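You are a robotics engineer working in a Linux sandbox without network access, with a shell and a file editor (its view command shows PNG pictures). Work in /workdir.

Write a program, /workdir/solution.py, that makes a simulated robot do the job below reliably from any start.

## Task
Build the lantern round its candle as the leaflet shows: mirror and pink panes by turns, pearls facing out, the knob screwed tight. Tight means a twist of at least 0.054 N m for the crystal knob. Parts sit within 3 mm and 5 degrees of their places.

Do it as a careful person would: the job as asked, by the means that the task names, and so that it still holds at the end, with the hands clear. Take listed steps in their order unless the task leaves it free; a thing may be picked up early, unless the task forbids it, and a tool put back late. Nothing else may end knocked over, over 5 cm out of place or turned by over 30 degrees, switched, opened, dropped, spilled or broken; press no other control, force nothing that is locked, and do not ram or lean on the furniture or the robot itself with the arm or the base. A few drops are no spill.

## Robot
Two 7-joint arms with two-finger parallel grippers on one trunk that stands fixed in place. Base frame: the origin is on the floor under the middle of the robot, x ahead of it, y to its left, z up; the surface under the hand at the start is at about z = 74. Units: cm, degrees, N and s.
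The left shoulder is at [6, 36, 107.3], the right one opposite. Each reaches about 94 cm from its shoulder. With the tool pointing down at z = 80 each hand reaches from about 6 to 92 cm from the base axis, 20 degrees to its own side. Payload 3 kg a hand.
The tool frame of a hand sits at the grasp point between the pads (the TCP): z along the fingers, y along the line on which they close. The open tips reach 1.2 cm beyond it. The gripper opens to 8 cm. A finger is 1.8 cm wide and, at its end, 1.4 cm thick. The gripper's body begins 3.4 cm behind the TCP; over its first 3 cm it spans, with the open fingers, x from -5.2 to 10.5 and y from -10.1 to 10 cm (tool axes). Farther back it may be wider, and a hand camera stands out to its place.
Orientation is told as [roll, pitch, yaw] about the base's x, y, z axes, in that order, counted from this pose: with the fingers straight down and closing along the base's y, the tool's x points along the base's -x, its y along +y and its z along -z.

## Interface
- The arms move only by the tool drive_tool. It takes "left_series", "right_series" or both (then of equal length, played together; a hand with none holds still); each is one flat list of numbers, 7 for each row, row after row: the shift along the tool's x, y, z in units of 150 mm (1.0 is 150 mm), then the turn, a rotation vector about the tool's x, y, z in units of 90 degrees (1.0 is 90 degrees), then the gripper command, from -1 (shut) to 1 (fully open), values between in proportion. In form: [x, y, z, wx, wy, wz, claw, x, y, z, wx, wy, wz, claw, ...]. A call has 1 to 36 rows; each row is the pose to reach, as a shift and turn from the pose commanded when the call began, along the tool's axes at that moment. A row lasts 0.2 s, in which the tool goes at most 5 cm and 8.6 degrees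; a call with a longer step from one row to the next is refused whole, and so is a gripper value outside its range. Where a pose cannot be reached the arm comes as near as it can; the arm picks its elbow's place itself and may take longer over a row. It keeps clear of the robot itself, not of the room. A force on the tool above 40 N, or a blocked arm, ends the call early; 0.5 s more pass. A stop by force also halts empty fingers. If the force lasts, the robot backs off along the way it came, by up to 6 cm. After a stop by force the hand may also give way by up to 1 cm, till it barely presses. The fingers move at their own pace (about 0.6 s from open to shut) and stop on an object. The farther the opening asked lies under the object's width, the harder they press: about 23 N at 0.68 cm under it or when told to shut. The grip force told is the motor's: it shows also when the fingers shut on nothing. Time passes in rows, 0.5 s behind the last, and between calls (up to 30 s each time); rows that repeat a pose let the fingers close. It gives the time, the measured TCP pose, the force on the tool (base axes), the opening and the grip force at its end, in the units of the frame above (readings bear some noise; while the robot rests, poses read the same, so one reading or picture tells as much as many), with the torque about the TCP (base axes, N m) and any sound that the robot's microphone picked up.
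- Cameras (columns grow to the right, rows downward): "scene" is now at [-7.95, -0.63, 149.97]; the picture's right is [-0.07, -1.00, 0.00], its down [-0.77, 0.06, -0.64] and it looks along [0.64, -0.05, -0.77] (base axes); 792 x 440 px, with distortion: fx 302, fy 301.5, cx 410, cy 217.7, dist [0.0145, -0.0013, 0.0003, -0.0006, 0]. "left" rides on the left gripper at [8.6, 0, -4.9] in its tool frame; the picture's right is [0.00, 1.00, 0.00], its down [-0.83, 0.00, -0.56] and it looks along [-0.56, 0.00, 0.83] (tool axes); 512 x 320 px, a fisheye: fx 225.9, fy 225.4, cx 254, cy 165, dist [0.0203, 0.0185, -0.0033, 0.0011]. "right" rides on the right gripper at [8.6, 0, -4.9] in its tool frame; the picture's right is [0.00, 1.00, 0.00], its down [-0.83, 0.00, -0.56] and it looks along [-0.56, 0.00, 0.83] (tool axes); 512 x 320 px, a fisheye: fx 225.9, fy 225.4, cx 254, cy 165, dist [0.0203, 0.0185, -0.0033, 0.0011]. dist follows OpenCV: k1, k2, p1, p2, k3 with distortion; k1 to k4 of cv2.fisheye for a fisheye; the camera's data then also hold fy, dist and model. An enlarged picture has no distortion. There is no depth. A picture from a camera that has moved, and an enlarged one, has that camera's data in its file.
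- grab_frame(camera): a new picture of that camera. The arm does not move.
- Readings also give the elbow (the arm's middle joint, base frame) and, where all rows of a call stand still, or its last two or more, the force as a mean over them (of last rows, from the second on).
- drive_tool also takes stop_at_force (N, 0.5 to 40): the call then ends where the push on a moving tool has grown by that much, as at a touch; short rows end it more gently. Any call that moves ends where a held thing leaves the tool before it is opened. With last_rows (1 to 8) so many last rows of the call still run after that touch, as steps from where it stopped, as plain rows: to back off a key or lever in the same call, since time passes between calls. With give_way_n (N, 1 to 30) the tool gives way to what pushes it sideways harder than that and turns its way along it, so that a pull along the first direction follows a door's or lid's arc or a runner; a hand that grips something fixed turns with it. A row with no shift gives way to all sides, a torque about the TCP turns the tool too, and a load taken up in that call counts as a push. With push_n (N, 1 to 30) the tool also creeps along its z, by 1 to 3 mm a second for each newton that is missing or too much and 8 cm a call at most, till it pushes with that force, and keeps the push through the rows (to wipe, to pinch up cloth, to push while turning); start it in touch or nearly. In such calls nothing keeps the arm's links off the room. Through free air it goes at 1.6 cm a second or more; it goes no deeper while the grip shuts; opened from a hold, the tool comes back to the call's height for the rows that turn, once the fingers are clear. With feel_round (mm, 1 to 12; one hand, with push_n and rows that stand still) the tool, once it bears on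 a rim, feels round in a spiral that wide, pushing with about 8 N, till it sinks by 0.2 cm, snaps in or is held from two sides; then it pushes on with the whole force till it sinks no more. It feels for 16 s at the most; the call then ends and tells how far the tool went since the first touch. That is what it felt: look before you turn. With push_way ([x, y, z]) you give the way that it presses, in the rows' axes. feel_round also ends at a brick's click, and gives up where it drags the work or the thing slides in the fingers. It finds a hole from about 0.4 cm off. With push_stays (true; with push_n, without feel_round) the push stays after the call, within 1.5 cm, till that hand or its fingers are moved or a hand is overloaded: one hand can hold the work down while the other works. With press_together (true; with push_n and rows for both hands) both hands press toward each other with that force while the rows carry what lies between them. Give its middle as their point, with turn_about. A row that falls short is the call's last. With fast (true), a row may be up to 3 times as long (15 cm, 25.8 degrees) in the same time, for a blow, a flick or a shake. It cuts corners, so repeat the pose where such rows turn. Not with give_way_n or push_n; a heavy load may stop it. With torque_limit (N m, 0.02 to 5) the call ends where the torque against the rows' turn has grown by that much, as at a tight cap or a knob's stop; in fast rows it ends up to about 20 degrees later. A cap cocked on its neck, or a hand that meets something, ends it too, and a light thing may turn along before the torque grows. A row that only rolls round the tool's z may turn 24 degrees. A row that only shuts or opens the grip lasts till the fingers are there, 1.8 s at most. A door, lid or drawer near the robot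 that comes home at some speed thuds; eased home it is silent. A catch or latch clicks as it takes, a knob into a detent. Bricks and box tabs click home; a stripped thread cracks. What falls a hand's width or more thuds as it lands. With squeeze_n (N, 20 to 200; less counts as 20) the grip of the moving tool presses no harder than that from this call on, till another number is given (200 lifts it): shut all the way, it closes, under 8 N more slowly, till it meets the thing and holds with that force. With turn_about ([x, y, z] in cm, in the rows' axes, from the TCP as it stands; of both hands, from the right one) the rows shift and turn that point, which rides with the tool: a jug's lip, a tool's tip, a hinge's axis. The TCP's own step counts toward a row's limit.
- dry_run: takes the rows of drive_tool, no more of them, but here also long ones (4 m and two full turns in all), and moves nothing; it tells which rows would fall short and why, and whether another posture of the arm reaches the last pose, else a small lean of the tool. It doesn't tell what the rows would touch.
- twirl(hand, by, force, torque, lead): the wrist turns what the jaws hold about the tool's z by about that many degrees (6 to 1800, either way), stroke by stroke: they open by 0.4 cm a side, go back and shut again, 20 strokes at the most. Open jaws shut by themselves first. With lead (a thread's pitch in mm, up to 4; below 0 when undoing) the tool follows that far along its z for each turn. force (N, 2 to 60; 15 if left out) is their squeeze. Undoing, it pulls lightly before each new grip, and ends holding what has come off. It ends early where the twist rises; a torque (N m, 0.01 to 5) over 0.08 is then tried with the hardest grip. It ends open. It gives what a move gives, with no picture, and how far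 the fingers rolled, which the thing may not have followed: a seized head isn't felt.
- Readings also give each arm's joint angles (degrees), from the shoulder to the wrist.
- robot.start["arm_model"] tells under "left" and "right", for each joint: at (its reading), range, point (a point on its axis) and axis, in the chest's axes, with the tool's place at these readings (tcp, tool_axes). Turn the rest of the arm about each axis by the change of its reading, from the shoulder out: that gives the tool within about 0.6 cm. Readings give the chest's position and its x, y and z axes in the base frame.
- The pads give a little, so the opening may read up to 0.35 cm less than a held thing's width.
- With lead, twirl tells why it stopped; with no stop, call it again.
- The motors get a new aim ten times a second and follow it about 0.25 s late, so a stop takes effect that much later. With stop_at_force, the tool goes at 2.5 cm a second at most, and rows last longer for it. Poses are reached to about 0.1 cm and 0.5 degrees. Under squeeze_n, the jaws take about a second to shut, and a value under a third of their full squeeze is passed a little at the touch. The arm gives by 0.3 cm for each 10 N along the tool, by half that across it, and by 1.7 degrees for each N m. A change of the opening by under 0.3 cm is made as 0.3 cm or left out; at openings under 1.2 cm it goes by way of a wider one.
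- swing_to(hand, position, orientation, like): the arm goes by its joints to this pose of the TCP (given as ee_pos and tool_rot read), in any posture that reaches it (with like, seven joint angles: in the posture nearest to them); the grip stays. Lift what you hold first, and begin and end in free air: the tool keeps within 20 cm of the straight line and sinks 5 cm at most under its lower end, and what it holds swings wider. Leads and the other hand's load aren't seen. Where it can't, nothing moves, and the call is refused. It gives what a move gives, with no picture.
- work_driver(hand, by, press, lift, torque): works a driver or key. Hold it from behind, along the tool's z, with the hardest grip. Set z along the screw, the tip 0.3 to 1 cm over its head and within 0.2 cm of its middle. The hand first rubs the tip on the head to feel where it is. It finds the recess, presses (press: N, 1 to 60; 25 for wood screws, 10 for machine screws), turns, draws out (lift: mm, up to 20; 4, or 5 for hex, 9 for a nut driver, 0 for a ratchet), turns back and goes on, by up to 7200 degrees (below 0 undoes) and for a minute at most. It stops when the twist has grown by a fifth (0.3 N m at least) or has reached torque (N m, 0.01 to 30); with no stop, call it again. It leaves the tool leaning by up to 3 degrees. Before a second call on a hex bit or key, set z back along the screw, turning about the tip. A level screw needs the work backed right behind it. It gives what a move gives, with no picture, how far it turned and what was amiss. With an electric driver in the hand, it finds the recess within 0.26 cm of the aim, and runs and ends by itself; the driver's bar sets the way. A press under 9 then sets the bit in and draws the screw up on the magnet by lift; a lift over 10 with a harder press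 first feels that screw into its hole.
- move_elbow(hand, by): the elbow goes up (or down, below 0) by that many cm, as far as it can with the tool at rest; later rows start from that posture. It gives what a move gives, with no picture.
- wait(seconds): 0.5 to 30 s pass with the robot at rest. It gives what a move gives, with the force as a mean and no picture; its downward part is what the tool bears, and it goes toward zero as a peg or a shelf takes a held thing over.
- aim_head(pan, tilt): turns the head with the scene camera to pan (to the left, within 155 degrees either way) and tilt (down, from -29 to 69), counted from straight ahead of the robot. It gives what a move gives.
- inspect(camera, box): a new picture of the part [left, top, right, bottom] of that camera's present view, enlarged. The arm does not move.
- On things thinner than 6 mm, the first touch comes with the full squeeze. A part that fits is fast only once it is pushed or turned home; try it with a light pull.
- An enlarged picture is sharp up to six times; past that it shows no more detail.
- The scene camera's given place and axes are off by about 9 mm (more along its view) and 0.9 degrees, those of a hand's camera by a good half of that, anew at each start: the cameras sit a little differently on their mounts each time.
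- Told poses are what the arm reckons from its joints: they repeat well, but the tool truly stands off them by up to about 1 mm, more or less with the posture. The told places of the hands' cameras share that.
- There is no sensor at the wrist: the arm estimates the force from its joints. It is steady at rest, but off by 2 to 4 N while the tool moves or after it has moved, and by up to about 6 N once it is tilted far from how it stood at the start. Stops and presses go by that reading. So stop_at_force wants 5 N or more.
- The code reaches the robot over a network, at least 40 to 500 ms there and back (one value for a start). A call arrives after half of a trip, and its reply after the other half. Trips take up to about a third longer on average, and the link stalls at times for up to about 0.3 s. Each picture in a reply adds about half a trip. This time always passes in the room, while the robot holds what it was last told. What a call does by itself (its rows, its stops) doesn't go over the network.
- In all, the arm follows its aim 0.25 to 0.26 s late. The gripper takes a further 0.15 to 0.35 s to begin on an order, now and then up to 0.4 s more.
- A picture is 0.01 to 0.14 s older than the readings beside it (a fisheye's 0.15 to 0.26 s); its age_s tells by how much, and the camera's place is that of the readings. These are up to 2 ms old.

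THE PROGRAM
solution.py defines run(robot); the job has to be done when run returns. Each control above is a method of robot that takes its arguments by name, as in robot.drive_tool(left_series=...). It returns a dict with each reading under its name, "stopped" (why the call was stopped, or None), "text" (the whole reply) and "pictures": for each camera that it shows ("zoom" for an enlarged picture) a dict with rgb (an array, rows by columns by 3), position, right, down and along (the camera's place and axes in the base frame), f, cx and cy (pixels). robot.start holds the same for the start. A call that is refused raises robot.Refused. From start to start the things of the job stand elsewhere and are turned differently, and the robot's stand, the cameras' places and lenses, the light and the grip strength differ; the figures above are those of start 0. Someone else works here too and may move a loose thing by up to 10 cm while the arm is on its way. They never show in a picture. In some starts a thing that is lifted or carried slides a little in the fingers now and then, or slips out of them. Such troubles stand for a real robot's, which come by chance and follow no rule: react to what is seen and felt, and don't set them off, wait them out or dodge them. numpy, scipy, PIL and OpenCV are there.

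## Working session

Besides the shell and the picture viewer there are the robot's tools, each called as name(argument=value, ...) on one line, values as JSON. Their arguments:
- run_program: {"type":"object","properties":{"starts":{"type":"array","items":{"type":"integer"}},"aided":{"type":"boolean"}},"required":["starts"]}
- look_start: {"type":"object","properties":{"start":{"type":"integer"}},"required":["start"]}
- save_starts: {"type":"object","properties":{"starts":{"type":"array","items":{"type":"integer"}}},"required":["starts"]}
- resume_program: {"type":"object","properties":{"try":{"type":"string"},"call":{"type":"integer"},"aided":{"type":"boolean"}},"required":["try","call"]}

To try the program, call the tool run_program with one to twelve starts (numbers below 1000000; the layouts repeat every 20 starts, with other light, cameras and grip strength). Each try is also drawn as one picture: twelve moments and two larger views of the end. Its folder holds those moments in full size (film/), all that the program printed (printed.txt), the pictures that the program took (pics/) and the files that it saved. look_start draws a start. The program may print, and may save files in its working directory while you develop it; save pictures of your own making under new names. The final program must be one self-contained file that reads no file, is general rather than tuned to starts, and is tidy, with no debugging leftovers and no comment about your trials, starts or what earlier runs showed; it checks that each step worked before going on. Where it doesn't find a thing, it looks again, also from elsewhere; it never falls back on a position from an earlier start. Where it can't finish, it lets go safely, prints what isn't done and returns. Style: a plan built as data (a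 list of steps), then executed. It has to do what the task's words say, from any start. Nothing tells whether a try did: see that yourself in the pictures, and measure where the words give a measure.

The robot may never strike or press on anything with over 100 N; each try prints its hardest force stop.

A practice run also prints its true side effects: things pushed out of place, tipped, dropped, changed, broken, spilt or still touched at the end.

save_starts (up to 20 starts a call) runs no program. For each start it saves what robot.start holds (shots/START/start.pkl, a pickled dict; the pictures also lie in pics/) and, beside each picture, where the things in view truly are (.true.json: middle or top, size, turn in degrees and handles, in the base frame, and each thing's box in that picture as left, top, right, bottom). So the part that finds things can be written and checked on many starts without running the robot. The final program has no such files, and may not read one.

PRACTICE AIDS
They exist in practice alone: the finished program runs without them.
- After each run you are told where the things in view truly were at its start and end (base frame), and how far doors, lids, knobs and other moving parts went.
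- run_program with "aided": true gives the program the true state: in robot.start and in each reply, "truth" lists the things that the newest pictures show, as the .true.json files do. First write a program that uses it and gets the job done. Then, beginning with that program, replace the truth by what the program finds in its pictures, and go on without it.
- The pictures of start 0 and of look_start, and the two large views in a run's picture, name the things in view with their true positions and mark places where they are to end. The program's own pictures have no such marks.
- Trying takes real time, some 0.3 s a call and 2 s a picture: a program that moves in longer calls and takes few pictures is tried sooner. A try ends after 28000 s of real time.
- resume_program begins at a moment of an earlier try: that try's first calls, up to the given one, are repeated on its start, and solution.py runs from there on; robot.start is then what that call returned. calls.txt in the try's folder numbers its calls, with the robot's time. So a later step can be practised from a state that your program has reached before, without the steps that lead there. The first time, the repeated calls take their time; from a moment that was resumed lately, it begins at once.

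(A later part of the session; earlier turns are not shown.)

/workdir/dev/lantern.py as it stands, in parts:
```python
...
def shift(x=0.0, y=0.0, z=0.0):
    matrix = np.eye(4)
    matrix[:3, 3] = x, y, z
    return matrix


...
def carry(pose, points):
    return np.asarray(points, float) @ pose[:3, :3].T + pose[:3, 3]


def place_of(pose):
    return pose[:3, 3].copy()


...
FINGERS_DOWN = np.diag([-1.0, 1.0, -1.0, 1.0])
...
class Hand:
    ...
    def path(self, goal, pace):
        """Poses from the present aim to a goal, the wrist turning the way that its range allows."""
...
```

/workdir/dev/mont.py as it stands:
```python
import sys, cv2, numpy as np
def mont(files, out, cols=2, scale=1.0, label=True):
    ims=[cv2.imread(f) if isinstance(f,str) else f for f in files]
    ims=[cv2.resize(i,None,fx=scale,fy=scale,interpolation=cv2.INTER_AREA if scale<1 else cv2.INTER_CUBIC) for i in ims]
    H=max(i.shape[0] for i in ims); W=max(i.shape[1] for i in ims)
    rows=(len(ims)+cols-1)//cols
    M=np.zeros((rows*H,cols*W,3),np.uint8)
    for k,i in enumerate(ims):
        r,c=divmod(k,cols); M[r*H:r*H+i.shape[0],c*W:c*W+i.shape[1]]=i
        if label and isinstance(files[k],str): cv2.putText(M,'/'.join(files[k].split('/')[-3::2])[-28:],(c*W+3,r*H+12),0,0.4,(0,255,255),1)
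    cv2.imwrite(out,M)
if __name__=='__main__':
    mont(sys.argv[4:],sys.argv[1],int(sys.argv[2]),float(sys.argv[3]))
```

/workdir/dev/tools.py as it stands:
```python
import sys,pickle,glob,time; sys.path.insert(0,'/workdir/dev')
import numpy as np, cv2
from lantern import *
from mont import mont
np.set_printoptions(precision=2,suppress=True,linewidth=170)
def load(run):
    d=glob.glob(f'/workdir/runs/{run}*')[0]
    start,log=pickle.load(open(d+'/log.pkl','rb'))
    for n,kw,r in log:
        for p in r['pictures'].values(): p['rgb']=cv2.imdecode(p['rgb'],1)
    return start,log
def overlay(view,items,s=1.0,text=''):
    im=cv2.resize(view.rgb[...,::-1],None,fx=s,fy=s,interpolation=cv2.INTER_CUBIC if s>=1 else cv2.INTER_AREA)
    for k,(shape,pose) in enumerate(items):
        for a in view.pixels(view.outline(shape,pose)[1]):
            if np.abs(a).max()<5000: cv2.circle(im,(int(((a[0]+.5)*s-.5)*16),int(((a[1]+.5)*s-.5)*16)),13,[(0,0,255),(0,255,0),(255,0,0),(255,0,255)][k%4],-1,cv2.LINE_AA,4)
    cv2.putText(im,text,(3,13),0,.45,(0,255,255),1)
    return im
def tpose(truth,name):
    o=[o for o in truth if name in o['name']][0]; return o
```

run_program(starts=[20,21,22,23,24,25,26,27,28,30,31,32], aided=true)

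```text
start 20: the program ran to its end; ended at 238 s after 122 calls; force stops 0; side effects: none; picture: runs/012_start20/film.png
truly, at the start (base frame, cm): lantern frame middle [57.9, -9.0, 79.0], turned -22.0 degrees; pillar candle middle [43.4, -28.9, 79.3], turned -86.0 degrees; mirror pane middle [53.5, 18.3, 79.9], turned -112.0 degrees; pink pane middle [50.5, 10.9, 79.9], turned -112.0 degrees; mirror pane middle [48.0, 20.6, 79.9], turned -112.0 degrees; pink pane middle [44.9, 13.2, 79.9], turned -112.0 degrees; mirror pane middle [42.4, 22.9, 79.9], turned -112.0 degrees; pink pane middle [39.4, 15.5, 79.9], turned -112.0 degrees; lantern roof middle [57.1, -26.7, 78.8], turned -14.0 degrees; crystal knob middle [43.5, -40.8, 76.2], turned 44.0 degrees; roof stand middle [51.2, -32.3, 74.9], turned -86.0 degrees; lantern leaflet middle [85.4, 15.9, 87.3], turned -77.0 degrees; pane stand middle [46.6, 16.8, 75.3], turned -112.0 degrees
truly, at the end (base frame, cm): lantern frame middle [57.6, -9.0, 79.0], turned -25.0 degrees; mirror pane middle [55.6, -13.6, 80.5], turned -24.0 degrees; pink pane middle [60.5, -13.1, 80.5], turned 35.0 degrees; mirror pane middle [54.7, -4.9, 80.5], turned -145.0 degrees; pink pane middle [52.7, -9.5, 80.5], turned -85.0 degrees; mirror pane middle [62.7, -8.5, 80.5], turned 96.0 degrees; pink pane middle [59.7, -4.5, 80.5], turned 155.0 degrees; lantern roof middle [58.3, -7.5, 88.0], turned 34.0 degrees; crystal knob middle [42.3, -37.5, 76.2], turned -176.0 degrees; roof stand middle [51.2, -32.3, 74.9], turned -86.0 degrees; pane stand middle [46.6, 16.8, 75.3], turned -112.0 degrees; lantern leaflet middle [85.4, 15.9, 87.3], turned -77.0 degrees

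start 21: the program ran to its end; ended at 267 s after 123 calls; force stops 0; side effects: none; picture: runs/012_start21/film.png
truly, at the start (base frame, cm): lantern frame middle [61.2, -2.4, 79.0], turned 3.0 degrees; pillar candle middle [50.3, -23.0, 79.3], turned -91.0 degrees; mirror pane middle [60.1, 21.5, 79.9], turned -95.0 degrees; pink pane middle [59.4, 13.5, 79.9], turned -95.0 degrees; mirror pane middle [54.1, 22.0, 79.9], turned -95.0 degrees; pink pane middle [53.4, 14.0, 79.9], turned -95.0 degrees; mirror pane middle [48.1, 22.5, 79.9], turned -95.0 degrees; pink pane middle [47.4, 14.5, 79.9], turned -95.0 degrees; lantern roof middle [61.2, -20.5, 78.8], turned -96.0 degrees; crystal knob middle [48.8, -32.4, 76.2], turned -64.0 degrees; roof stand middle [57.8, -27.1, 74.9], turned -91.0 degrees; pane stand middle [53.9, 18.0, 75.3], turned -95.0 degrees; lantern leaflet middle [90.6, 22.3, 87.3], turned -90.0 degrees
truly, at the end (base frame, cm): lantern frame middle [60.9, -2.2, 79.0], turned 1.0 degrees; pillar candle middle [60.9, -2.3, 79.5], turned -94.0 degrees; mirror pane middle [61.0, -7.2, 80.5], turned 1.0 degrees; pink pane middle [65.3, -4.6, 80.5], turned 61.0 degrees; mirror pane middle [56.6, 0.2, 80.5], turned -119.0 degrees; pink pane middle [56.6, -4.8, 80.5], turned -59.0 degrees; mirror pane middle [65.2, 0.3, 80.5], turned 120.0 degrees; pink pane middle [60.9, 2.7, 80.5], turned -179.0 degrees; lantern roof middle [60.9, -2.2, 87.0], turned -119.0 degrees; crystal knob middle [60.9, -2.2, 92.5], turned 106.0 degrees; pane stand middle [53.9, 18.0, 75.3], turned -95.0 degrees; roof stand middle [57.5, -27.4, 74.9], turned -90.0 degrees; lantern leaflet middle [90.6, 22.3, 87.3], turned -90.0 degrees

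start 22: the program ran to its end; ended at 118 s after 61 calls; force stops 0; side effects: none; picture: runs/012_start22/film.png
truly, at the start (base frame, cm): lantern frame middle [48.9, -9.6, 79.0], turned 160.0 degrees; pillar candle middle [43.1, -39.5, 79.3], turned -74.0 degrees; mirror pane middle [51.8, 15.6, 79.9], turned -92.0 degrees; pink pane middle [51.5, 7.6, 79.9], turned -92.0 degrees; mirror pane middle [45.8, 15.8, 79.9], turned -92.0 degrees; pink pane middle [45.5, 7.8, 79.9], turned -92.0 degrees; mirror pane middle [39.8, 16.1, 79.9], turned -92.0 degrees; pink pane middle [39.6, 8.1, 79.9], turned -92.0 degrees; lantern roof middle [56.9, -36.0, 78.8], turned 2.0 degrees; crystal knob middle [46.8, -44.5, 76.2], turned -163.0 degrees; roof stand middle [51.4, -41.3, 74.9], turned -74.0 degrees; lantern leaflet middle [84.7, 12.5, 87.3], turned -100.0 degrees; pane stand middle [45.9, 11.8, 75.3], turned -92.0 degrees
truly, at the end (base frame, cm): lantern frame middle [48.9, -9.6, 79.0], turned 160.0 degrees; mirror pane middle [51.8, 15.6, 79.9], turned -92.0 degrees; pink pane middle [51.5, 7.6, 79.9], turned -92.0 degrees; mirror pane middle [45.8, 15.8, 79.9], turned -92.0 degrees; pink pane middle [45.5, 7.8, 79.9], turned -92.0 degrees; mirror pane middle [39.8, 16.1, 79.9], turned -92.0 degrees; pink pane middle [39.6, 8.1, 79.9], turned -92.0 degrees; lantern roof middle [48.9, -9.6, 85.2], turned 40.0 degrees; crystal knob middle [48.9, -9.6, 90.7], turned 134.0 degrees; pane stand middle [45.9, 11.8, 75.3], turned -92.0 degrees; roof stand middle [51.4, -41.4, 74.9], turned -74.0 degrees; lantern leaflet middle [84.7, 12.5, 87.3], turned -100.0 degrees

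start 23: the program ran to its end; ended at 244 s after 124 calls; force stops 0; side effects: none; picture: runs/012_start23/film.png
truly, at the start (base frame, cm): lantern frame middle [59.0, 2.7, 79.0], turned -115.0 degrees; pillar candle middle [52.8, -19.4, 79.3], turned -7.0 degrees; mirror pane middle [62.9, 32.5, 79.9], turned -78.0 degrees; pink pane middle [64.5, 24.7, 79.9], turned -78.0 degrees; mirror pane middle [57.0, 31.3, 79.9], turned -78.0 degrees; pink pane middle [58.7, 23.5, 79.9], turned -78.0 degrees; mirror pane middle [51.1, 30.0, 79.9], turned -78.0 degrees; pink pane middle [52.8, 22.2, 79.9], turned -78.0 degrees; lantern roof middle [65.3, -18.7, 78.8], turned -29.0 degrees; crystal knob middle [48.7, -28.1, 76.2], turned -45.0 degrees; pane stand middle [58.0, 27.4, 75.3], turned -78.0 degrees; roof stand middle [57.8, -22.6, 74.9], turned -92.0 degrees
truly, at the end (base frame, cm): lantern frame middle [58.8, 3.1, 79.0], turned -118.0 degrees; pillar candle middle [58.8, 3.1, 79.5], turned -10.0 degrees; mirror pane middle [54.4, 5.3, 80.5], turned -118.0 degrees; pink pane middle [54.6, 0.4, 80.5], turned -58.0 degrees; mirror pane middle [63.0, 5.7, 80.5], turned 123.0 degrees; pink pane middle [58.6, 8.1, 80.5], turned -178.0 degrees; mirror pane middle [59.0, -1.9, 80.5], turned 2.0 degrees; pink pane middle [63.2, 0.7, 80.5], turned 62.0 degrees; lantern roof middle [58.8, 3.1, 87.0], turned -58.0 degrees; crystal knob middle [58.8, 3.1, 92.5], turned 126.0 degrees; pane stand middle [57.9, 27.4, 75.3], turned -78.0 degrees; roof stand middle [57.5, -23.0, 74.9], turned -92.0 degrees

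start 24: the program ran to its end; ended at 243 s after 123 calls; force stops 0; side effects: none; picture: runs/012_start24/film.png
truly, at the start (base frame, cm): lantern frame middle [48.7, 1.0, 79.0], turned 96.0 degrees; pillar candle middle [44.3, -23.8, 79.3], turned 17.0 degrees; mirror pane middle [52.9, 26.8, 79.9], turned -72.0 degrees; pink pane middle [55.3, 19.2, 79.9], turned -72.0 degrees; mirror pane middle [47.2, 25.0, 79.9], turned -72.0 degrees; pink pane middle [49.6, 17.4, 79.9], turned -72.0 degrees; mirror pane middle [41.5, 23.2, 79.9], turned -72.0 degrees; pink pane middle [43.9, 15.6, 79.9], turned -72.0 degrees; lantern roof middle [58.3, -17.5, 78.5], turned 35.0 degrees; crystal knob middle [41.6, -33.7, 76.2], turned -33.0 degrees; pane stand middle [48.6, 21.3, 75.3], turned -72.0 degrees; roof stand middle [49.5, -27.0, 74.9], turned -90.0 degrees; lantern leaflet middle [78.6, 30.7, 87.3], turned -88.0 degrees
truly, at the end (base frame, cm): lantern frame middle [48.8, 1.1, 79.0], turned 97.0 degrees; pillar candle middle [48.9, 1.2, 79.5], turned 17.0 degrees; mirror pane middle [53.8, 1.8, 80.5], turned 97.0 degrees; pink pane middle [51.3, 10.5, 74.6], turned -78.0 degrees; mirror pane middle [46.9, -3.4, 80.5], turned -23.0 degrees; pink pane middle [51.8, -2.9, 80.5], turned 37.0 degrees; mirror pane middle [45.9, 5.1, 80.5], turned -143.0 degrees; pink pane middle [43.9, 0.5, 80.5], turned -84.0 degrees; lantern roof middle [48.3, -0.1, 87.7], turned 157.0 degrees; crystal knob middle [47.9, -1.0, 93.0], turned 143.0 degrees; pane stand middle [48.8, 21.3, 75.3], turned -72.0 degrees; roof stand middle [49.0, -27.7, 74.9], turned -89.0 degrees

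start 25: the program ran to its end; ended at 201 s after 106 calls; force stops 0; side effects: none; picture: runs/012_start25/film.png
truly, at the start (base frame, cm): lantern frame middle [58.9, -2.7, 79.0], turned 177.0 degrees; pillar candle middle [52.6, -21.2, 79.3], turned -117.0 degrees; mirror pane middle [60.3, 28.4, 79.9], turned -63.0 degrees; pink pane middle [63.9, 21.3, 79.9], turned -63.0 degrees; mirror pane middle [54.9, 25.7, 79.9], turned -63.0 degrees; pink pane middle [58.6, 18.6, 79.9], turned -63.0 degrees; mirror pane middle [49.6, 23.0, 79.9], turned -63.0 degrees; pink pane middle [53.2, 15.8, 79.9], turned -63.0 degrees; lantern roof middle [68.0, -23.9, 78.7], turned 3.0 degrees; crystal knob middle [50.6, -31.9, 76.8], turned -98.0 degrees; roof stand middle [58.7, -28.0, 74.9], turned -98.0 degrees; pane stand middle [56.9, 22.2, 75.3], turned -63.0 degrees
truly, at the end (base frame, cm): lantern frame middle [58.9, -2.7, 79.0], turned 178.0 degrees; pillar candle middle [59.0, -2.6, 79.5], turned -116.0 degrees; mirror pane middle [59.1, 2.4, 80.5], turned 178.0 degrees; pink pane middle [54.7, 0.0, 80.5], turned -122.0 degrees; mirror pane middle [54.8, 25.7, 79.9], turned -63.0 degrees; pink pane middle [63.3, -0.3, 80.5], turned 117.0 degrees; mirror pane middle [54.5, -5.0, 80.5], turned -62.0 degrees; pink pane middle [58.8, -7.7, 80.5], turned -2.0 degrees; lantern roof middle [58.9, -2.7, 87.0], turned 58.0 degrees; crystal knob middle [58.9, -2.7, 92.5], turned -83.0 degrees; pane stand middle [56.9, 22.2, 75.3], turned -63.0 degrees; roof stand middle [58.7, -28.0, 74.9], turned -98.0 degrees

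start 26: the program ran to its end; ended at 252 s after 127 calls; force stops 0; side effects: none; picture: runs/012_start26/film.png
truly, at the start (base frame, cm): lantern frame middle [67.7, 7.7, 79.0], turned -136.0 degrees; pillar candle middle [52.7, -12.1, 79.3], turned -92.0 degrees; mirror pane middle [63.2, 38.3, 79.9], turned -91.0 degrees; pink pane middle [63.0, 30.3, 79.9], turned -91.0 degrees; mirror pane middle [57.2, 38.4, 79.9], turned -91.0 degrees; pink pane middle [57.0, 30.4, 79.9], turned -91.0 degrees; mirror pane middle [51.2, 38.5, 79.9], turned -91.0 degrees; pink pane middle [51.0, 30.5, 79.9], turned -91.0 degrees; lantern roof middle [67.1, -13.3, 78.8], turned 141.0 degrees; crystal knob middle [52.3, -18.5, 76.2], turned -19.0 degrees; roof stand middle [60.1, -16.4, 74.9], turned -92.0 degrees; pane stand middle [57.3, 34.4, 75.3], turned -91.0 degrees
truly, at the end (base frame, cm): lantern frame middle [67.6, 7.7, 79.0], turned -136.0 degrees; pillar candle middle [67.6, 7.8, 79.5], turned -93.0 degrees; mirror pane middle [64.2, 11.4, 80.5], turned -136.0 degrees; pink pane middle [62.8, 6.6, 80.5], turned -76.0 degrees; mirror pane middle [72.5, 8.8, 80.5], turned 104.0 degrees; pink pane middle [69.1, 12.5, 80.5], turned 164.0 degrees; mirror pane middle [66.2, 3.0, 80.5], turned -16.0 degrees; pink pane middle [71.0, 4.1, 80.5], turned 44.0 degrees; lantern roof middle [67.6, 7.8, 87.0], turned 164.0 degrees; crystal knob middle [67.6, 7.8, 92.5], turned 104.0 degrees; roof stand middle [60.1, -16.4, 74.9], turned -92.0 degrees; pane stand middle [57.3, 34.4, 75.3], turned -91.0 degrees; lantern leaflet middle [91.9, 38.1, 87.3], turned -91.0 degrees

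start 27: the program ran to its end; ended at 230 s after 119 calls; force stops 0; side effects: none; picture: runs/012_start27/film.png
truly, at the start (base frame, cm): lantern frame middle [51.3, 1.3, 79.0], turned 117.0 degrees; pillar candle middle [36.5, -18.3, 79.3], turned -89.0 degrees; mirror pane middle [48.5, 28.4, 79.9], turned -109.0 degrees; pink pane middle [45.9, 20.9, 79.9], turned -109.0 degrees; mirror pane middle [42.8, 30.4, 79.9], turned -109.0 degrees; pink pane middle [40.2, 22.8, 79.9], turned -109.0 degrees; mirror pane middle [37.1, 32.4, 79.9], turned -109.0 degrees; pink pane middle [34.5, 24.8, 79.9], turned -109.0 degrees; lantern roof middle [53.1, -17.0, 78.7], turned -15.0 degrees; crystal knob middle [40.8, -24.0, 76.2], turned 173.0 degrees; pane stand middle [41.7, 26.6, 75.3], turned -109.0 degrees; roof stand middle [44.0, -22.2, 74.9], turned -89.0 degrees; lantern leaflet middle [78.7, 20.9, 87.3], turned -88.0 degrees
truly, at the end (base frame, cm): lantern frame middle [51.1, 1.5, 79.0], turned 115.0 degrees; pillar candle middle [51.1, 1.5, 79.5], turned -90.0 degrees; mirror pane middle [48.5, 28.5, 79.9], turned -109.0 degrees; pink pane middle [51.5, 6.4, 80.5], turned 175.0 degrees; mirror pane middle [50.7, -3.4, 80.5], turned -5.0 degrees; pink pane middle [55.2, -1.3, 80.5], turned 55.0 degrees; mirror pane middle [47.0, 4.3, 80.5], turned -125.0 degrees; pink pane middle [46.6, -0.7, 80.5], turned -65.0 degrees; lantern roof middle [51.2, 2.8, 88.0], turned -64.0 degrees; crystal knob middle [53.5, -24.1, 76.2], turned 47.0 degrees; pane stand middle [41.7, 26.6, 75.3], turned -109.0 degrees; roof stand middle [44.0, -22.2, 74.9], turned -89.0 degrees; lantern leaflet middle [78.7, 20.9, 87.3], turned -88.0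 degrees

start 28: the program ran to its end; ended at 104 s after 62 calls; force stops 0; side effects: none; picture: runs/012_start28/film.png
truly, at the start (base frame, cm): lantern frame middle [58.3, -8.0, 79.0], turned 108.0 degrees; pillar candle middle [50.8, -28.7, 79.3], turned -86.0 degrees; mirror pane middle [63.5, 15.4, 79.9], turned -98.0 degrees; pink pane middle [62.3, 7.4, 79.9], turned -98.0 degrees; mirror pane middle [57.5, 16.2, 79.9], turned -98.0 degrees; pink pane middle [56.4, 8.3, 79.9], turned -98.0 degrees; mirror pane middle [51.6, 17.0, 79.9], turned -98.0 degrees; pink pane middle [50.5, 9.1, 79.9], turned -98.0 degrees; lantern roof middle [65.1, -38.3, 78.8], turned -37.0 degrees; crystal knob middle [52.3, -39.8, 76.2], turned 170.0 degrees; pane stand middle [57.1, 12.2, 75.3], turned -98.0 degrees; roof stand middle [58.6, -32.2, 74.9], turned -86.0 degrees; lantern leaflet middle [89.8, 12.5, 87.3], turned -78.0 degrees
truly, at the end (base frame, cm): lantern frame middle [58.3, -8.0, 79.0], turned 108.0 degrees; pillar candle middle [58.4, -8.1, 79.5], turned -86.0 degrees; mirror pane middle [63.5, 15.4, 79.9], turned -98.0 degrees; pink pane middle [62.3, 7.4, 79.9], turned -98.0 degrees; mirror pane middle [57.5, 16.2, 79.9], turned -98.0 degrees; pink pane middle [56.4, 8.3, 79.9], turned -98.0 degrees; mirror pane middle [51.6, 17.0, 79.9], turned -98.0 degrees; pink pane middle [50.5, 9.1, 79.9], turned -98.0 degrees; lantern roof middle [58.3, -8.1, 85.2], turned -12.0 degrees; crystal knob middle [58.3, -8.1, 90.7], turned 124.0 degrees; pane stand middle [57.1, 12.2, 75.3], turned -98.0 degrees; roof stand middle [58.6, -32.2, 74.9], turned -86.0 degrees; lantern leaflet middle [89.8, 12.5, 87.3], turned -78.0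 degrees

start 30: the program ran to its end; ended at 238 s after 122 calls; force stops 0; side effects: none; picture: runs/012_start30/film.png
truly, at the start (base frame, cm): lantern frame middle [55.0, -1.5, 79.0], turned 56.0 degrees; pillar candle middle [46.0, -23.1, 79.3], turned -94.0 degrees; mirror pane middle [62.0, 25.2, 79.9], turned -90.0 degrees; pink pane middle [62.0, 17.2, 79.9], turned -90.0 degrees; mirror pane middle [56.0, 25.2, 79.9], turned -90.0 degrees; pink pane middle [56.0, 17.2, 79.9], turned -90.0 degrees; mirror pane middle [50.0, 25.2, 79.9], turned -90.0 degrees; pink pane middle [50.0, 17.2, 79.9], turned -90.0 degrees; lantern roof middle [58.3, -27.9, 78.8], turned -94.0 degrees; crystal knob middle [47.5, -34.9, 76.2], turned 155.0 degrees; roof stand middle [53.3, -27.6, 74.9], turned -94.0 degrees; pane stand middle [56.2, 21.2, 75.3], turned -90.0 degrees; lantern leaflet middle [85.8, 24.9, 87.3], turned -85.0 degrees
truly, at the end (base frame, cm): lantern frame middle [55.0, -1.5, 79.0], turned 57.0 degrees; pillar candle middle [55.0, -1.5, 79.5], turned -92.0 degrees; mirror pane middle [59.2, -4.2, 80.5], turned 57.0 degrees; pink pane middle [59.5, 0.8, 80.5], turned 118.0 degrees; mirror pane middle [50.6, -3.8, 80.5], turned -63.0 degrees; pink pane middle [54.8, -6.4, 80.5], turned -3.0 degrees; mirror pane middle [55.2, 3.5, 80.5], turned 177.0 degrees; pink pane middle [50.8, 1.2, 80.5], turned -123.0 degrees; lantern roof middle [55.1, -1.5, 87.0], turned -63.0 degrees; crystal knob middle [55.1, -1.5, 92.5], turned 124.0 degrees; pane stand middle [56.1, 21.2, 75.3], turned -90.0 degrees; roof stand middle [53.3, -27.6, 74.9], turned -94.0 degrees; lantern leaflet middle [85.8, 24.9, 87.3], turned -85.0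 degrees

start 31: the program ran to its end; ended at 88 s after 54 calls; force stops 0; side effects: none; picture: runs/012_start31/film.png
truly, at the start (base frame, cm): lantern frame middle [57.1, -14.9, 79.0], turned -54.0 degrees; pillar candle middle [40.4, -30.7, 79.3], turned -54.0 degrees; mirror pane middle [56.3, 9.1, 79.9], turned -90.0 degrees; pink pane middle [56.4, 1.1, 79.9], turned -90.0 degrees; mirror pane middle [50.3, 9.0, 79.9], turned -90.0 degrees; pink pane middle [50.4, 1.0, 79.9], turned -90.0 degrees; mirror pane middle [44.3, 9.0, 79.9], turned -90.0 degrees; pink pane middle [44.4, 1.0, 79.9], turned -90.0 degrees; lantern roof middle [57.6, -45.7, 78.6], turned 25.0 degrees; crystal knob middle [42.0, -42.0, 76.8], turned -90.0 degrees; roof stand middle [49.5, -37.0, 74.9], turned -90.0 degrees; pane stand middle [50.6, 5.0, 75.3], turned -90.0 degrees; lantern leaflet middle [82.1, 13.4, 87.3], turned -85.0 degrees
truly, at the end (base frame, cm): lantern frame middle [57.1, -15.0, 79.0], turned -54.0 degrees; pillar candle middle [57.1, -14.9, 79.5], turned -58.0 degrees; mirror pane middle [56.3, 9.1, 79.9], turned -90.0 degrees; pink pane middle [56.4, 1.1, 79.9], turned -90.0 degrees; mirror pane middle [50.3, 9.0, 79.9], turned -90.0 degrees; pink pane middle [50.4, 1.0, 79.9], turned -90.0 degrees; mirror pane middle [44.3, 9.0, 79.9], turned -90.0 degrees; pink pane middle [44.4, 1.0, 79.9], turned -90.0 degrees; lantern roof middle [57.1, -14.9, 85.2], turned 66.0 degrees; crystal knob middle [57.1, -14.9, 90.7], turned -59.0 degrees; pane stand middle [50.6, 5.0, 75.3], turned -90.0 degrees; roof stand middle [49.5, -37.0, 74.9], turned -90.0 degrees; lantern leaflet middle [82.1, 13.4, 87.3], turned -85.0 degrees

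start 32: the program ran to its end; ended at 79 s after 50 calls; force stops 0; side effects: none; picture: runs/012_start32/film.png
truly, at the start (base frame, cm): lantern frame middle [54.3, -16.0, 79.0], turned 57.0 degrees; pillar candle middle [41.7, -32.7, 79.3], turned -106.0 degrees; mirror pane middle [54.1, 13.5, 79.9], turned -90.0 degrees; pink pane middle [54.0, 5.5, 79.9], turned -90.0 degrees; mirror pane middle [48.1, 13.5, 79.9], turned -90.0 degrees; pink pane middle [48.0, 5.5, 79.9], turned -90.0 degrees; mirror pane middle [42.1, 13.6, 79.9], turned -90.0 degrees; pink pane middle [42.0, 5.6, 79.9], turned -90.0 degrees; lantern roof middle [57.1, -45.6, 78.8], turned -179.0 degrees; crystal knob middle [46.8, -41.6, 76.2], turned 27.0 degrees; lantern leaflet middle [78.9, 18.3, 87.3], turned -79.0 degrees; roof stand middle [50.6, -37.1, 74.9], turned -87.0 degrees; pane stand middle [48.3, 9.5, 75.3], turned -90.0 degrees
truly, at the end (base frame, cm): lantern frame middle [54.2, -16.0, 79.0], turned 57.0 degrees; pillar candle middle [54.2, -15.9, 79.5], turned -107.0 degrees; mirror pane middle [54.1, 13.5, 79.9], turned -90.0 degrees; pink pane middle [54.0, 5.5, 79.9], turned -90.0 degrees; mirror pane middle [48.1, 13.5, 79.9], turned -90.0 degrees; pink pane middle [48.0, 5.5, 79.9], turned -90.0 degrees; mirror pane middle [42.1, 13.6, 79.9], turned -90.0 degrees; pink pane middle [42.0, 5.6, 79.9], turned -90.0 degrees; lantern roof middle [54.3, -15.9, 85.2], turned -124.0 degrees; crystal knob middle [50.5, -33.8, 76.2], turned 100.0 degrees; roof stand middle [50.6, -37.1, 74.9], turned -87.0 degrees; pane stand middle [48.3, 9.5, 75.3], turned -90.0 degrees
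```

```bash
cd /workdir && for s in 20 21 22 23 24 25 26 27 28 30 31 32; do echo "#### $s"; grep -E -i 'TROUBLE|again|moved|left the|slip|sound|thud|reach|Trace' runs/012_start$s/out.txt | cut -c1-190 | uniq | awk 'NR<=7'; done
```

```text
#### 20
   [121] drive_tool: heard: thud
#### 21
#### 22
TROUBLE no truth pane stand
#### 23
   moved while on the way [ 57.8 -21.1  77.4] [ 61.8 -24.5  77.4]
#### 24
#### 25
   [33] stopped: stopped in row 2 (left hand): the held thing left the tool; the commanded pose is now the measured one
TROUBLE the left hand did not get to [55. 26. 87.]: stopped in row 2 (left hand): the held thing left the tool; the commanded pose is now the measured one
#### 26
   moved while on the way [ 59.8 -14.4  77.4] [ 51.3 -10.5  77.4]
#### 27
   [44] stopped: stopped in row 2 (left hand): the held thing left the tool; the commanded pose is now the measured one
TROUBLE the left hand did not get to [49. 28. 87.]: stopped in row 2 (left hand): the held thing left the tool; the commanded pose is now the measured one
   [118] drive_tool: heard: thud
#### 28
TROUBLE no truth pane stand
#### 30
#### 31
   moved while on the way [ 40.4  -30.7   81.45] [ 44.9  -33.    81.45]
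   moved while on the way [ 44.9  -33.    81.45] [ 48.4  -34.8   81.45]
TROUBLE no truth pane stand
#### 32
TROUBLE no truth pane stand
```

```bash
cd /workdir && cat > dev/track.py <<'E'
import sys; sys.path.insert(0,'/workdir/dev')
from tools import *
def toolpose(r,s):
    p=shift(*r[s+'_ee_pos']); p[:3,:3]=Rotation.from_euler('xyz',r[s+'_tool_rot'],degrees=True).as_matrix(); return p@FINGERS_DOWN
def track(run):
    st,log=load(run); prev=st['truth']; last=st; held={}
    for i,(n,kw,r) in enumerate(log):
        if 'left_ee_pos' in r: last=r
        tr=r.get('truth')
        if not tr: continue
        tools={s:toolpose(last,s) for s in ('left','right')}
        now={}
        for s,t in tools.items():
            if last[s+'_finger_force']>8 and last[s+'_opening']>0.1:
                c=[o for o in tr if any(k in o['name'] for k in ('candle','mirror','pink','lantern roof','knob'))]
                exp={'pillar candle':2.1,'mirror pane':4.3,'pink pane':4.3,'lantern roof':2.5,'crystal knob':.6}
                o=min(c,key=lambda o:np.linalg.norm(carry(np.linalg.inv(t),o['centre'])-[0,0,exp[o['name']]]))
                now[s]=(o['name'],carry(np.linalg.inv(t),o['centre']),o['tilt'],o)
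                if s in held and held[s][0]==o['name'] and (np.linalg.norm(now[s][1]-held[s][1])>0.22 or (abs(o['tilt']-held[s][2])>2 and 'knob' not in o['name'])):
                    print(f'  [{i+1}] t{last["time_s"]} in hand {o["name"]}: {held[s][1]} tilt {held[s][2]} -> {now[s][1]} tilt {o["tilt"]} z {t[2,3]:.1f}', (r.get('stopped') or '')[:40])
            elif s in held and kw.get(s+'_series',[0]*7)[6]<-.99: print(f'  [{i+1}] t{last["time_s"]} LOST {held[s][0]} z {tools[s][2,3]:.1f}', r.get('stopped'))
        for o in tr:
            if any(o is v[3] for v in now.values()): continue
            c=[p for p in prev if p['name']==o['name']]
            if not c or ('pane' in o['name'] and 'stand' not in o['name'] and len(c)<3): continue
            p=min(c,key=lambda p:np.linalg.norm(np.array(p['centre'])-o['centre']))
            d=np.array(o['centre'])-p['centre']
            if np.linalg.norm(d)>0.35:
                dist={s:round(float(np.linalg.norm(place_of(t)-p['centre'])),1) for s,t in tools.items()}
                print(f'  [{i+1}] t{last["time_s"]} moved {o["name"]} {d} yaw {p["yaw"]}->{o["yaw"]} tilt {p["tilt"]}->{o["tilt"]} hands {dist}')
        held=now; prev=tr
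if __name__=='__main__':
    import os
    for d in sorted(glob.glob(f'/workdir/runs/{sys.argv[1]}*')):
        print(os.path.basename(d)); track(os.path.basename(d))
E
python3 dev/track.py 012 | cut -c1-200
```

```text
012_start20
  [110] t217.9 moved lantern frame [0.  0.5 0.6] yaw -22.0->-25.0 tilt 0->6 hands {'left': 62.4, 'right': 19.1}
  [110] t217.9 moved pillar candle [0.  0.6 0.6] yaw -86.0->-88.0 tilt 0->6 hands {'left': 62.3, 'right': 19.1}
  [110] t217.9 moved mirror pane [-0.2  0.8  1.1] yaw -22.0->-25.0 tilt 0->7 hands {'left': 65.5, 'right': 14.0}
  [110] t217.9 moved pink pane [-0.1  0.5  0.8] yaw 38.0->35.0 tilt 0->6 hands {'left': 66.1, 'right': 17.3}
  [110] t217.9 moved mirror pane [0.2 0.8 0.3] yaw -142.0->-144.0 tilt 0->6 hands {'left': 57.7, 'right': 21.8}
  [110] t217.9 moved pink pane [0.1 0.9 0.8] yaw -82.0->-84.0 tilt 0->6 hands {'left': 61.3, 'right': 17.0}
  [110] t217.9 moved mirror pane [0.  0.5 0.3] yaw 99.0->96.0 tilt 0->6 hands {'left': 62.8, 'right': 22.0}
  [110] t217.9 moved pink pane [0.2 0.6 0. ] yaw 158.0->156.0 tilt 0->6 hands {'left': 58.4, 'right': 24.0}
  [110] t217.9 moved lantern roof [0.3 1.4 0.6] yaw 38.0->35.0 tilt 0->6 hands {'left': 59.4, 'right': 20.1}
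  [111] t218.9 moved lantern frame [-0.3 -0.5 -0.6] yaw -25.0->-25.0 tilt 6->0 hands {'left': 61.8, 'right': 21.4}
  [111] t218.9 moved pillar candle [-0.4 -0.6 -0.6] yaw -88.0->-88.0 tilt 6->0 hands {'left': 61.5, 'right': 21.3}
  [111] t218.9 moved mirror pane [-0.3 -0.7 -1.1] yaw -25.0->-24.0 tilt 7->0 hands {'left': 64.4, 'right': 16.1}
  [111] t218.9 moved pink pane [-0.4 -0.7 -0.8] yaw 35.0->35.0 tilt 6->1 hands {'left': 65.3, 'right': 18.9}
  [111] t218.9 moved mirror pane [-0.3 -0.5 -0.3] yaw -144.0->-145.0 tilt 6->0 hands {'left': 57.0, 'right': 23.7}
  [111] t218.9 moved pink pane [-0.3 -0.7 -0.8] yaw -84.0->-85.0 tilt 6->1 hands {'left': 60.2, 'right': 19.2}
  [111] t218.9 moved mirror pane [-0.3 -0.6 -0.3] yaw 96.0->96.0 tilt 6->0 hands {'left': 62.3, 'right': 23.6}
  [111] t218.9 moved pink pane [-0.3 -0.7  0. ] yaw 156.0->155.0 tilt 6->1 hands {'left': 58.0, 'right': 25.8}
  [111] t218.9 moved lantern roof [0.1 0.1 0.4] yaw 35.0->34.0 tilt 6->16 hands {'left': 58.1, 'right': 20.3}
  [121] t237.3 moved crystal knob [-15.5 -28.9 -17. ] yaw 122.0->138.0 tilt 0->101 hands {'left': 56.4, 'right': 0.6}
  [122] t238.4 moved crystal knob [-0.5 -1.1 -0.3] yaw 138.0->-176.0 tilt 101->80 hands {'left': 86.6, 'right': 40.4}
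012_start21
  [103] t224.2 moved roof stand [-0.3 -0.3  0. ] yaw -91.0->-90.0 tilt 0->0 hands {'left': 79.9, 'right': 10.5}
  [111] t244.0 moved lantern frame [-0.2  0.4  0.3] yaw 3.0->1.0 tilt 0->3 hands {'left': 57.7, 'right': 19.8}
  [111] t244.0 moved pillar candle [-0.3  0.5  0.3] yaw -90.0->-93.0 tilt 0->3 hands {'left': 57.5, 'right': 19.8}
  [111] t244.0 moved mirror pane [-0.4  0.6  0.5] yaw 3.0->1.0 tilt 0->3 hands {'left': 61.3, 'right': 15.0}
  [111] t244.0 moved pink pane [-0.3  0.3  0.4] yaw 63.0->60.0 tilt 0->3 hands {'left': 60.5, 'right': 19.1}
  [111] t244.0 moved mirror pane [-0.1  0.7  0.2] yaw -117.0->-119.0 tilt 0->3 hands {'left': 53.7, 'right': 21.5}
  [111] t244.0 moved pink pane [-0.3  0.7  0.4] yaw -57.0->-59.0 tilt 0->3 hands {'left': 58.0, 'right': 16.5}
  [111] t244.0 moved mirror pane [-0.2  0.3  0.1] yaw 124.0->121.0 tilt 0->3 hands {'left': 56.4, 'right': 23.6}
  [111] t244.0 moved pink pane [0.  0.5 0. ] yaw -177.0->-179.0 tilt 0->3 hands {'left': 52.9, 'right': 24.6}
  [111] t244.0 moved lantern roof [0.  0.9 0.4] yaw -117.0->-119.0 tilt 0->4 hands {'left': 54.4, 'right': 20.8}
  [112] t245.2 moved lantern frame [-0.1 -0.2 -0.3] yaw 1.0->1.0 tilt 3->0 hands {'left': 57.2, 'right': 21.9}
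  [112] t245.2 moved pillar candle [-0.1 -0.4 -0.3] yaw -93.0->-94.0 tilt 3->0 hands {'left': 56.8, 'right': 21.8}
  [112] t245.2 moved mirror pane [-0.1 -0.4 -0.5] yaw 1.0->1.0 tilt 3->0 hands {'left': 60.5, 'right': 17.0}
  [112] t245.2 moved pink pane [ 0.  -0.2 -0.4] yaw 60.0->61.0 tilt 3->0 hands {'left': 60.0, 'right': 20.5}
  [112] t245.2 moved mirror pane [-0.1 -0.4 -0.2] yaw -119.0->-120.0 tilt 3->0 hands {'left': 53.0, 'right': 23.4}
  [112] t245.2 moved pink pane [-0.1 -0.4 -0.4] yaw -59.0->-59.0 tilt 3->0 hands {'left': 57.2, 'right': 18.7}
  [112] t245.2 moved pink pane [ 0.  -0.4  0. ] yaw -179.0->-179.0 tilt 3->0 hands {'left': 52.4, 'right': 26.2}
  [112] t245.2 moved lantern roof [-0.2 -0.6 -0.4] yaw -119.0->-120.0 tilt 4->0 hands {'left': 53.5, 'right': 20.5}
012_start22
  [37] t65.5 moved lantern roof [ 0.   0.  -1.4] yaw 40.0->40.0 tilt 0->0 hands {'left': 58.4, 'right': 2.5}
  [60] t117.0 moved crystal knob [ 0.   0.  -1.1] yaw 134.0->134.0 tilt 0->0 hands {'left': 56.9, 'right': 0.6}
012_start23
  [102] t202.1 moved roof stand [-0.3 -0.4  0. ] yaw -92.0->-92.0 tilt 0->0 hands {'left': 76.1, 'right': 10.8}
  [109] t218.6 moved lantern frame [-0.2  0.4  0. ] yaw -115.0->-118.0 tilt 0->0 hands {'left': 53.0, 'right': 20.0}
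  [109] t218.6 moved pillar candle [-0.2  0.4  0. ] yaw -7.0->-10.0 tilt 0->0 hands {'left': 52.7, 'right': 20.0}
  [109] t218.6 moved mirror pane [-0.1  0.5  0. ] yaw -115.0->-118.0 tilt 0->0 hands {'left': 49.2, 'right': 22.1}
  [109] t218.6 moved pink pane [-0.3  0.5  0. ] yaw -54.0->-57.0 tilt 0->0 hands {'left': 53.4, 'right': 17.2}
  [109] t218.6 moved mirror pane [-0.4  0.4  0. ] yaw 5.0->2.0 tilt 0->0 hands {'left': 56.5, 'right': 15.1}
  [109] t218.6 moved pink pane [-0.4  0.1  0. ] yaw 65.0->62.0 tilt 0->0 hands {'left': 55.6, 'right': 19.0}
  [109] t218.6 moved lantern roof [-0.2  0.3 -0.1] yaw -55.0->-58.0 tilt 1->0 hands {'left': 49.3, 'right': 21.2}
  [113] t225.5 moved crystal knob [ 4.  -3.4  0. ] yaw 101.0->101.0 tilt 0->0 hands {'left': 74.0, 'right': 4.7}
012_start24
  [37] t69.1 moved mirror pane [ 0.9 -8.6  0. ] yaw -144.0->-24.0 tilt 0->0 hands {'left': 15.6, 'right': 56.3}
  [46] t87.1 in hand mirror pane: [0.07 0.09 4.33] tilt 0 -> [0.2  0.32 4.3 ] tilt 0 z 98.0 
  [83] t156.8 in hand pink pane: [-0.07 -0.07  4.38] tilt 0 -> [-0.12 -0.35  4.38] tilt 1 z 98.0 
  [86] t161.1 moved pink pane [-0.8  0.3 -1.2] yaw 157.0->156.0 tilt 1->12 hands {'left': 4.4, 'right': 54.1}
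  [96] t184.1 moved pink pane [-0.1  0.6 -0.1] yaw 156.0->159.0 tilt 12->18 hands {'left': 43.5, 'right': 11.3}
  [97] t185.5 moved pink pane [0.2 0.5 0. ] yaw 159.0->159.0 tilt 18->19 hands {'left': 43.0, 'right': 8.2}
  [97] t185.5 moved mirror pane [0.1 0.2 0.4] yaw -23.0->-23.0 tilt 1->3 hands {'left': 54.8, 'right': 13.9}
  [97] t185.5 moved pink pane [0.1 0.2 0.3] yaw 36.0->36.0 tilt 1->3 hands {'left': 55.0, 'right': 13.9}
  [97] t185.5 moved pink pane [0.1 0.2 0.3] yaw -83.0->-83.0 tilt 1->3 hands {'left': 51.1, 'right': 13.9}
  [99] t189.4 moved lantern frame [-0.1 -0.3 -0.3] yaw 97.0->97.0 tilt 4->0 hands {'left': 51.5, 'right': 11.8}
  [99] t189.4 moved pillar candle [-0.1 -0.2 -0.4] yaw 18.0->17.0 tilt 4->0 hands {'left': 51.2, 'right': 11.2}
  [99] t189.4 moved mirror pane [-0.1 -0.4 -0.2] yaw 97.0->97.0 tilt 3->1 hands {'left': 51.1, 'right': 11.6}
  [99] t189.4 moved pink pane [-0.4 -0.9 -0.1] yaw 160.0->158.0 tilt 19->19 hands {'left': 42.3, 'right': 7.4}
  [99] t189.4 moved mirror pane [-0.2 -0.4 -0.6] yaw -23.0->-23.0 tilt 4->0 hands {'left': 54.2, 'right': 10.8}
  [99] t189.4 moved pink pane [-0.2 -0.4 -0.5] yaw 37.0->37.0 tilt 4->0 hands {'left': 54.5, 'right': 11.1}
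  [99] t189.4 moved mirror pane [-0.2 -0.4 -0.2] yaw -143.0->-143.0 tilt 3->1 hands {'left': 47.0, 'right': 11.7}
  [99] t189.4 moved pink pane [-0.2 -0.5 -0.5] yaw -83.0->-84.0 tilt 4->0 hands {'left': 50.6, 'right': 11.1}
  [99] t189.4 moved lantern roof [-0.3 -0.9 -0.6] yaw 157.0->157.0 tilt 1->2 hands {'left': 47.8, 'right': 2.7}
  [105] t207.7 moved roof stand [-0.3 -0.5  0. ] yaw -90.0->-89.0 tilt 0->0 hands {'left': 78.9, 'right': 15.5}
  [121] t240.2 moved pink pane [-0.2  2.3 -2.9] yaw 158.0->-147.0 tilt 19->78 hands {'left': 43.1, 'right': 8.8}
  [122] t241.6 moved pink pane [  1.8   1.6 -10.4] yaw -147.0->-78.0 tilt 78->90 hands {'left': 42.4, 'right': 12.4}
  [122] t241.6 moved crystal knob [-0.5 -1.1 -0.2] yaw 143.0->143.0 tilt 1->10 hands {'left': 47.1, 'right': 0.5}
012_start25
  [33] t62.9 LOST mirror pane z 87.2 stopped in row 2 (left hand): the held thing left the tool; the commanded pose is now the measured one
  [94] t180.6 in hand lantern roof: [-0.03 -0.2   2.58] tilt 8 -> [-0.14 -0.04  2.65] tilt 2 z 89.8 stopped in row 9 (right hand): the force
012_start26
  [71] t141.1 LOST pink pane z 87.2 None
  [71] t141.1 moved pink pane [0.  0.1 2.2] yaw -91.0->-91.0 tilt 0->0 hands {'left': 7.3, 'right': 81.1}
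  [112] t225.4 moved lantern roof [0.1 0.3 0.2] yaw 164.0->164.0 tilt 0->1 hands {'left': 49.1, 'right': 21.2}
  [116] t233.4 moved crystal knob [-8.5  3.9  0. ] yaw 100.0->99.0 tilt 0->0 hands {'left': 68.5, 'right': 4.5}
012_start27
  [44] t82.9 LOST mirror pane z 87.3 stopped in row 2 (left hand): the held thing left the tool; the commanded pose is now the measured one
  [64] t120.0 in hand pink pane: [-0.04  0.15  4.33] tilt 0 -> [-0.1   0.17  6.34] tilt 0 z 87.2 
  [107] t209.1 moved lantern frame [-0.1  0.6  0.5] yaw 118.0->116.0 tilt 0->5 hands {'left': 52.2, 'right': 19.5}
  [107] t209.1 moved pillar candle [-0.1  0.6  0.5] yaw -88.0->-90.0 tilt 0->5 hands {'left': 51.8, 'right': 19.5}
  [107] t209.1 moved pink pane [0.  0.7 0. ] yaw 177.0->175.0 tilt 0->5 hands {'left': 47.3, 'right': 24.1}
  [107] t209.1 moved mirror pane [-0.3  0.8  0.9] yaw -2.0->-4.0 tilt 0->5 hands {'left': 55.7, 'right': 14.9}
  [107] t209.1 moved pink pane [-0.2  0.6  0.7] yaw 58.0->56.0 tilt 0->5 hands {'left': 54.5, 'right': 19.4}
  [107] t209.1 moved mirror pane [0.  0.8 0.2] yaw -122.0->-124.0 tilt 0->5 hands {'left': 48.5, 'right': 20.7}
  [107] t209.1 moved pink pane [-0.2  0.8  0.7] yaw -62.0->-64.0 tilt 0->5 hands {'left': 52.8, 'right': 15.8}
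  [107] t209.1 moved lantern roof [0.  1.3 0.5] yaw -62.0->-64.0 tilt 0->5 hands {'left': 48.4, 'right': 20.6}
  [108] t210.1 moved lantern frame [-0.1 -0.4 -0.5] yaw 116.0->115.0 tilt 5->0 hands {'left': 51.4, 'right': 21.7}
  [108] t210.1 moved pillar candle [ 0.  -0.5 -0.5] yaw -90.0->-90.0 tilt 5->0 hands {'left': 51.0, 'right': 21.6}
  [108] t210.1 moved pink pane [ 0.  -0.6  0. ] yaw 175.0->175.0 tilt 5->0 hands {'left': 46.7, 'right': 25.9}
  [108] t210.1 moved mirror pane [-0.1 -0.5 -0.9] yaw -4.0->-5.0 tilt 5->0 hands {'left': 54.5, 'right': 16.9}
  [108] t210.1 moved pink pane [-0.1 -0.6 -0.7] yaw 56.0->55.0 tilt 5->0 hands {'left': 53.7, 'right': 21.0}
  [108] t210.1 moved mirror pane [ 0.  -0.5 -0.2] yaw -124.0->-125.0 tilt 5->0 hands {'left': 47.7, 'right': 22.8}
  [108] t210.1 moved pink pane [-0.1 -0.5 -0.7] yaw -64.0->-65.0 tilt 5->0 hands {'left': 51.7, 'right': 18.0}
  [108] t210.1 moved lantern roof [-0.1  0.1  0.5] yaw -64.0->-64.0 tilt 5->14 hands {'left': 47.1, 'right': 20.6}
  [118] t229.0 moved crystal knob [  2.1 -26.9 -17.1] yaw 112.0->58.0 tilt 2->69 hands {'left': 44.8, 'right': 0.6}
012_start28
  [38] t57.5 moved lantern roof [ 0.   0.  -1.4] yaw -12.0->-12.0 tilt 0->0 hands {'left': 58.8, 'right': 2.5}
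  [61] t103.3 moved crystal knob [-0.1  0.  -1.1] yaw 124.0->124.0 tilt 0->0 hands {'left': 57.4, 'right': 0.5}
012_start30
012_start31
  [5] t8.2 moved pillar candle [ 4.5 -2.3  0. ] yaw -54.0->-57.0 tilt 0->0 hands {'left': 80.3, 'right': 7.2}
  [6] t9.5 moved pillar candle [ 3.5 -1.8  0. ] yaw -57.0->-58.0 tilt 0->0 hands {'left': 82.5, 'right': 19.4}
  [39] t58.1 in hand lantern roof: [-0.12  0.31  2.65] tilt 7 -> [-0.16  0.23  2.76] tilt 4 z 98.1 
  [43] t66.1 moved lantern roof [ 0.   0.  -1.1] yaw 66.0->66.0 tilt 2->0 hands {'left': 64.8, 'right': 2.8}
  [53] t87.0 moved crystal knob [ 0.  0. -1.] yaw -59.0->-59.0 tilt 0->0 hands {'left': 63.4, 'right': 0.6}
012_start32
  [33] t46.9 in hand lantern roof: [-0.06  0.29  2.64] tilt 9 -> [-0.    0.21  2.76] tilt 6 z 98.1 
  [36] t52.9 in hand lantern roof: [-0.07  0.27  2.7 ] tilt 6 -> [0.05 0.11 2.73] tilt 2 z 89.3 
  [37] t54.5 moved lantern roof [ 0.   0.  -1.4] yaw -123.0->-123.0 tilt 2->0 hands {'left': 65.2, 'right': 2.7}
  [48] t77.2 moved crystal knob [-0.2  1.4 -2.3] yaw 99.0->100.0 tilt 6->80 hands {'left': 85.2, 'right': 0.5}
```

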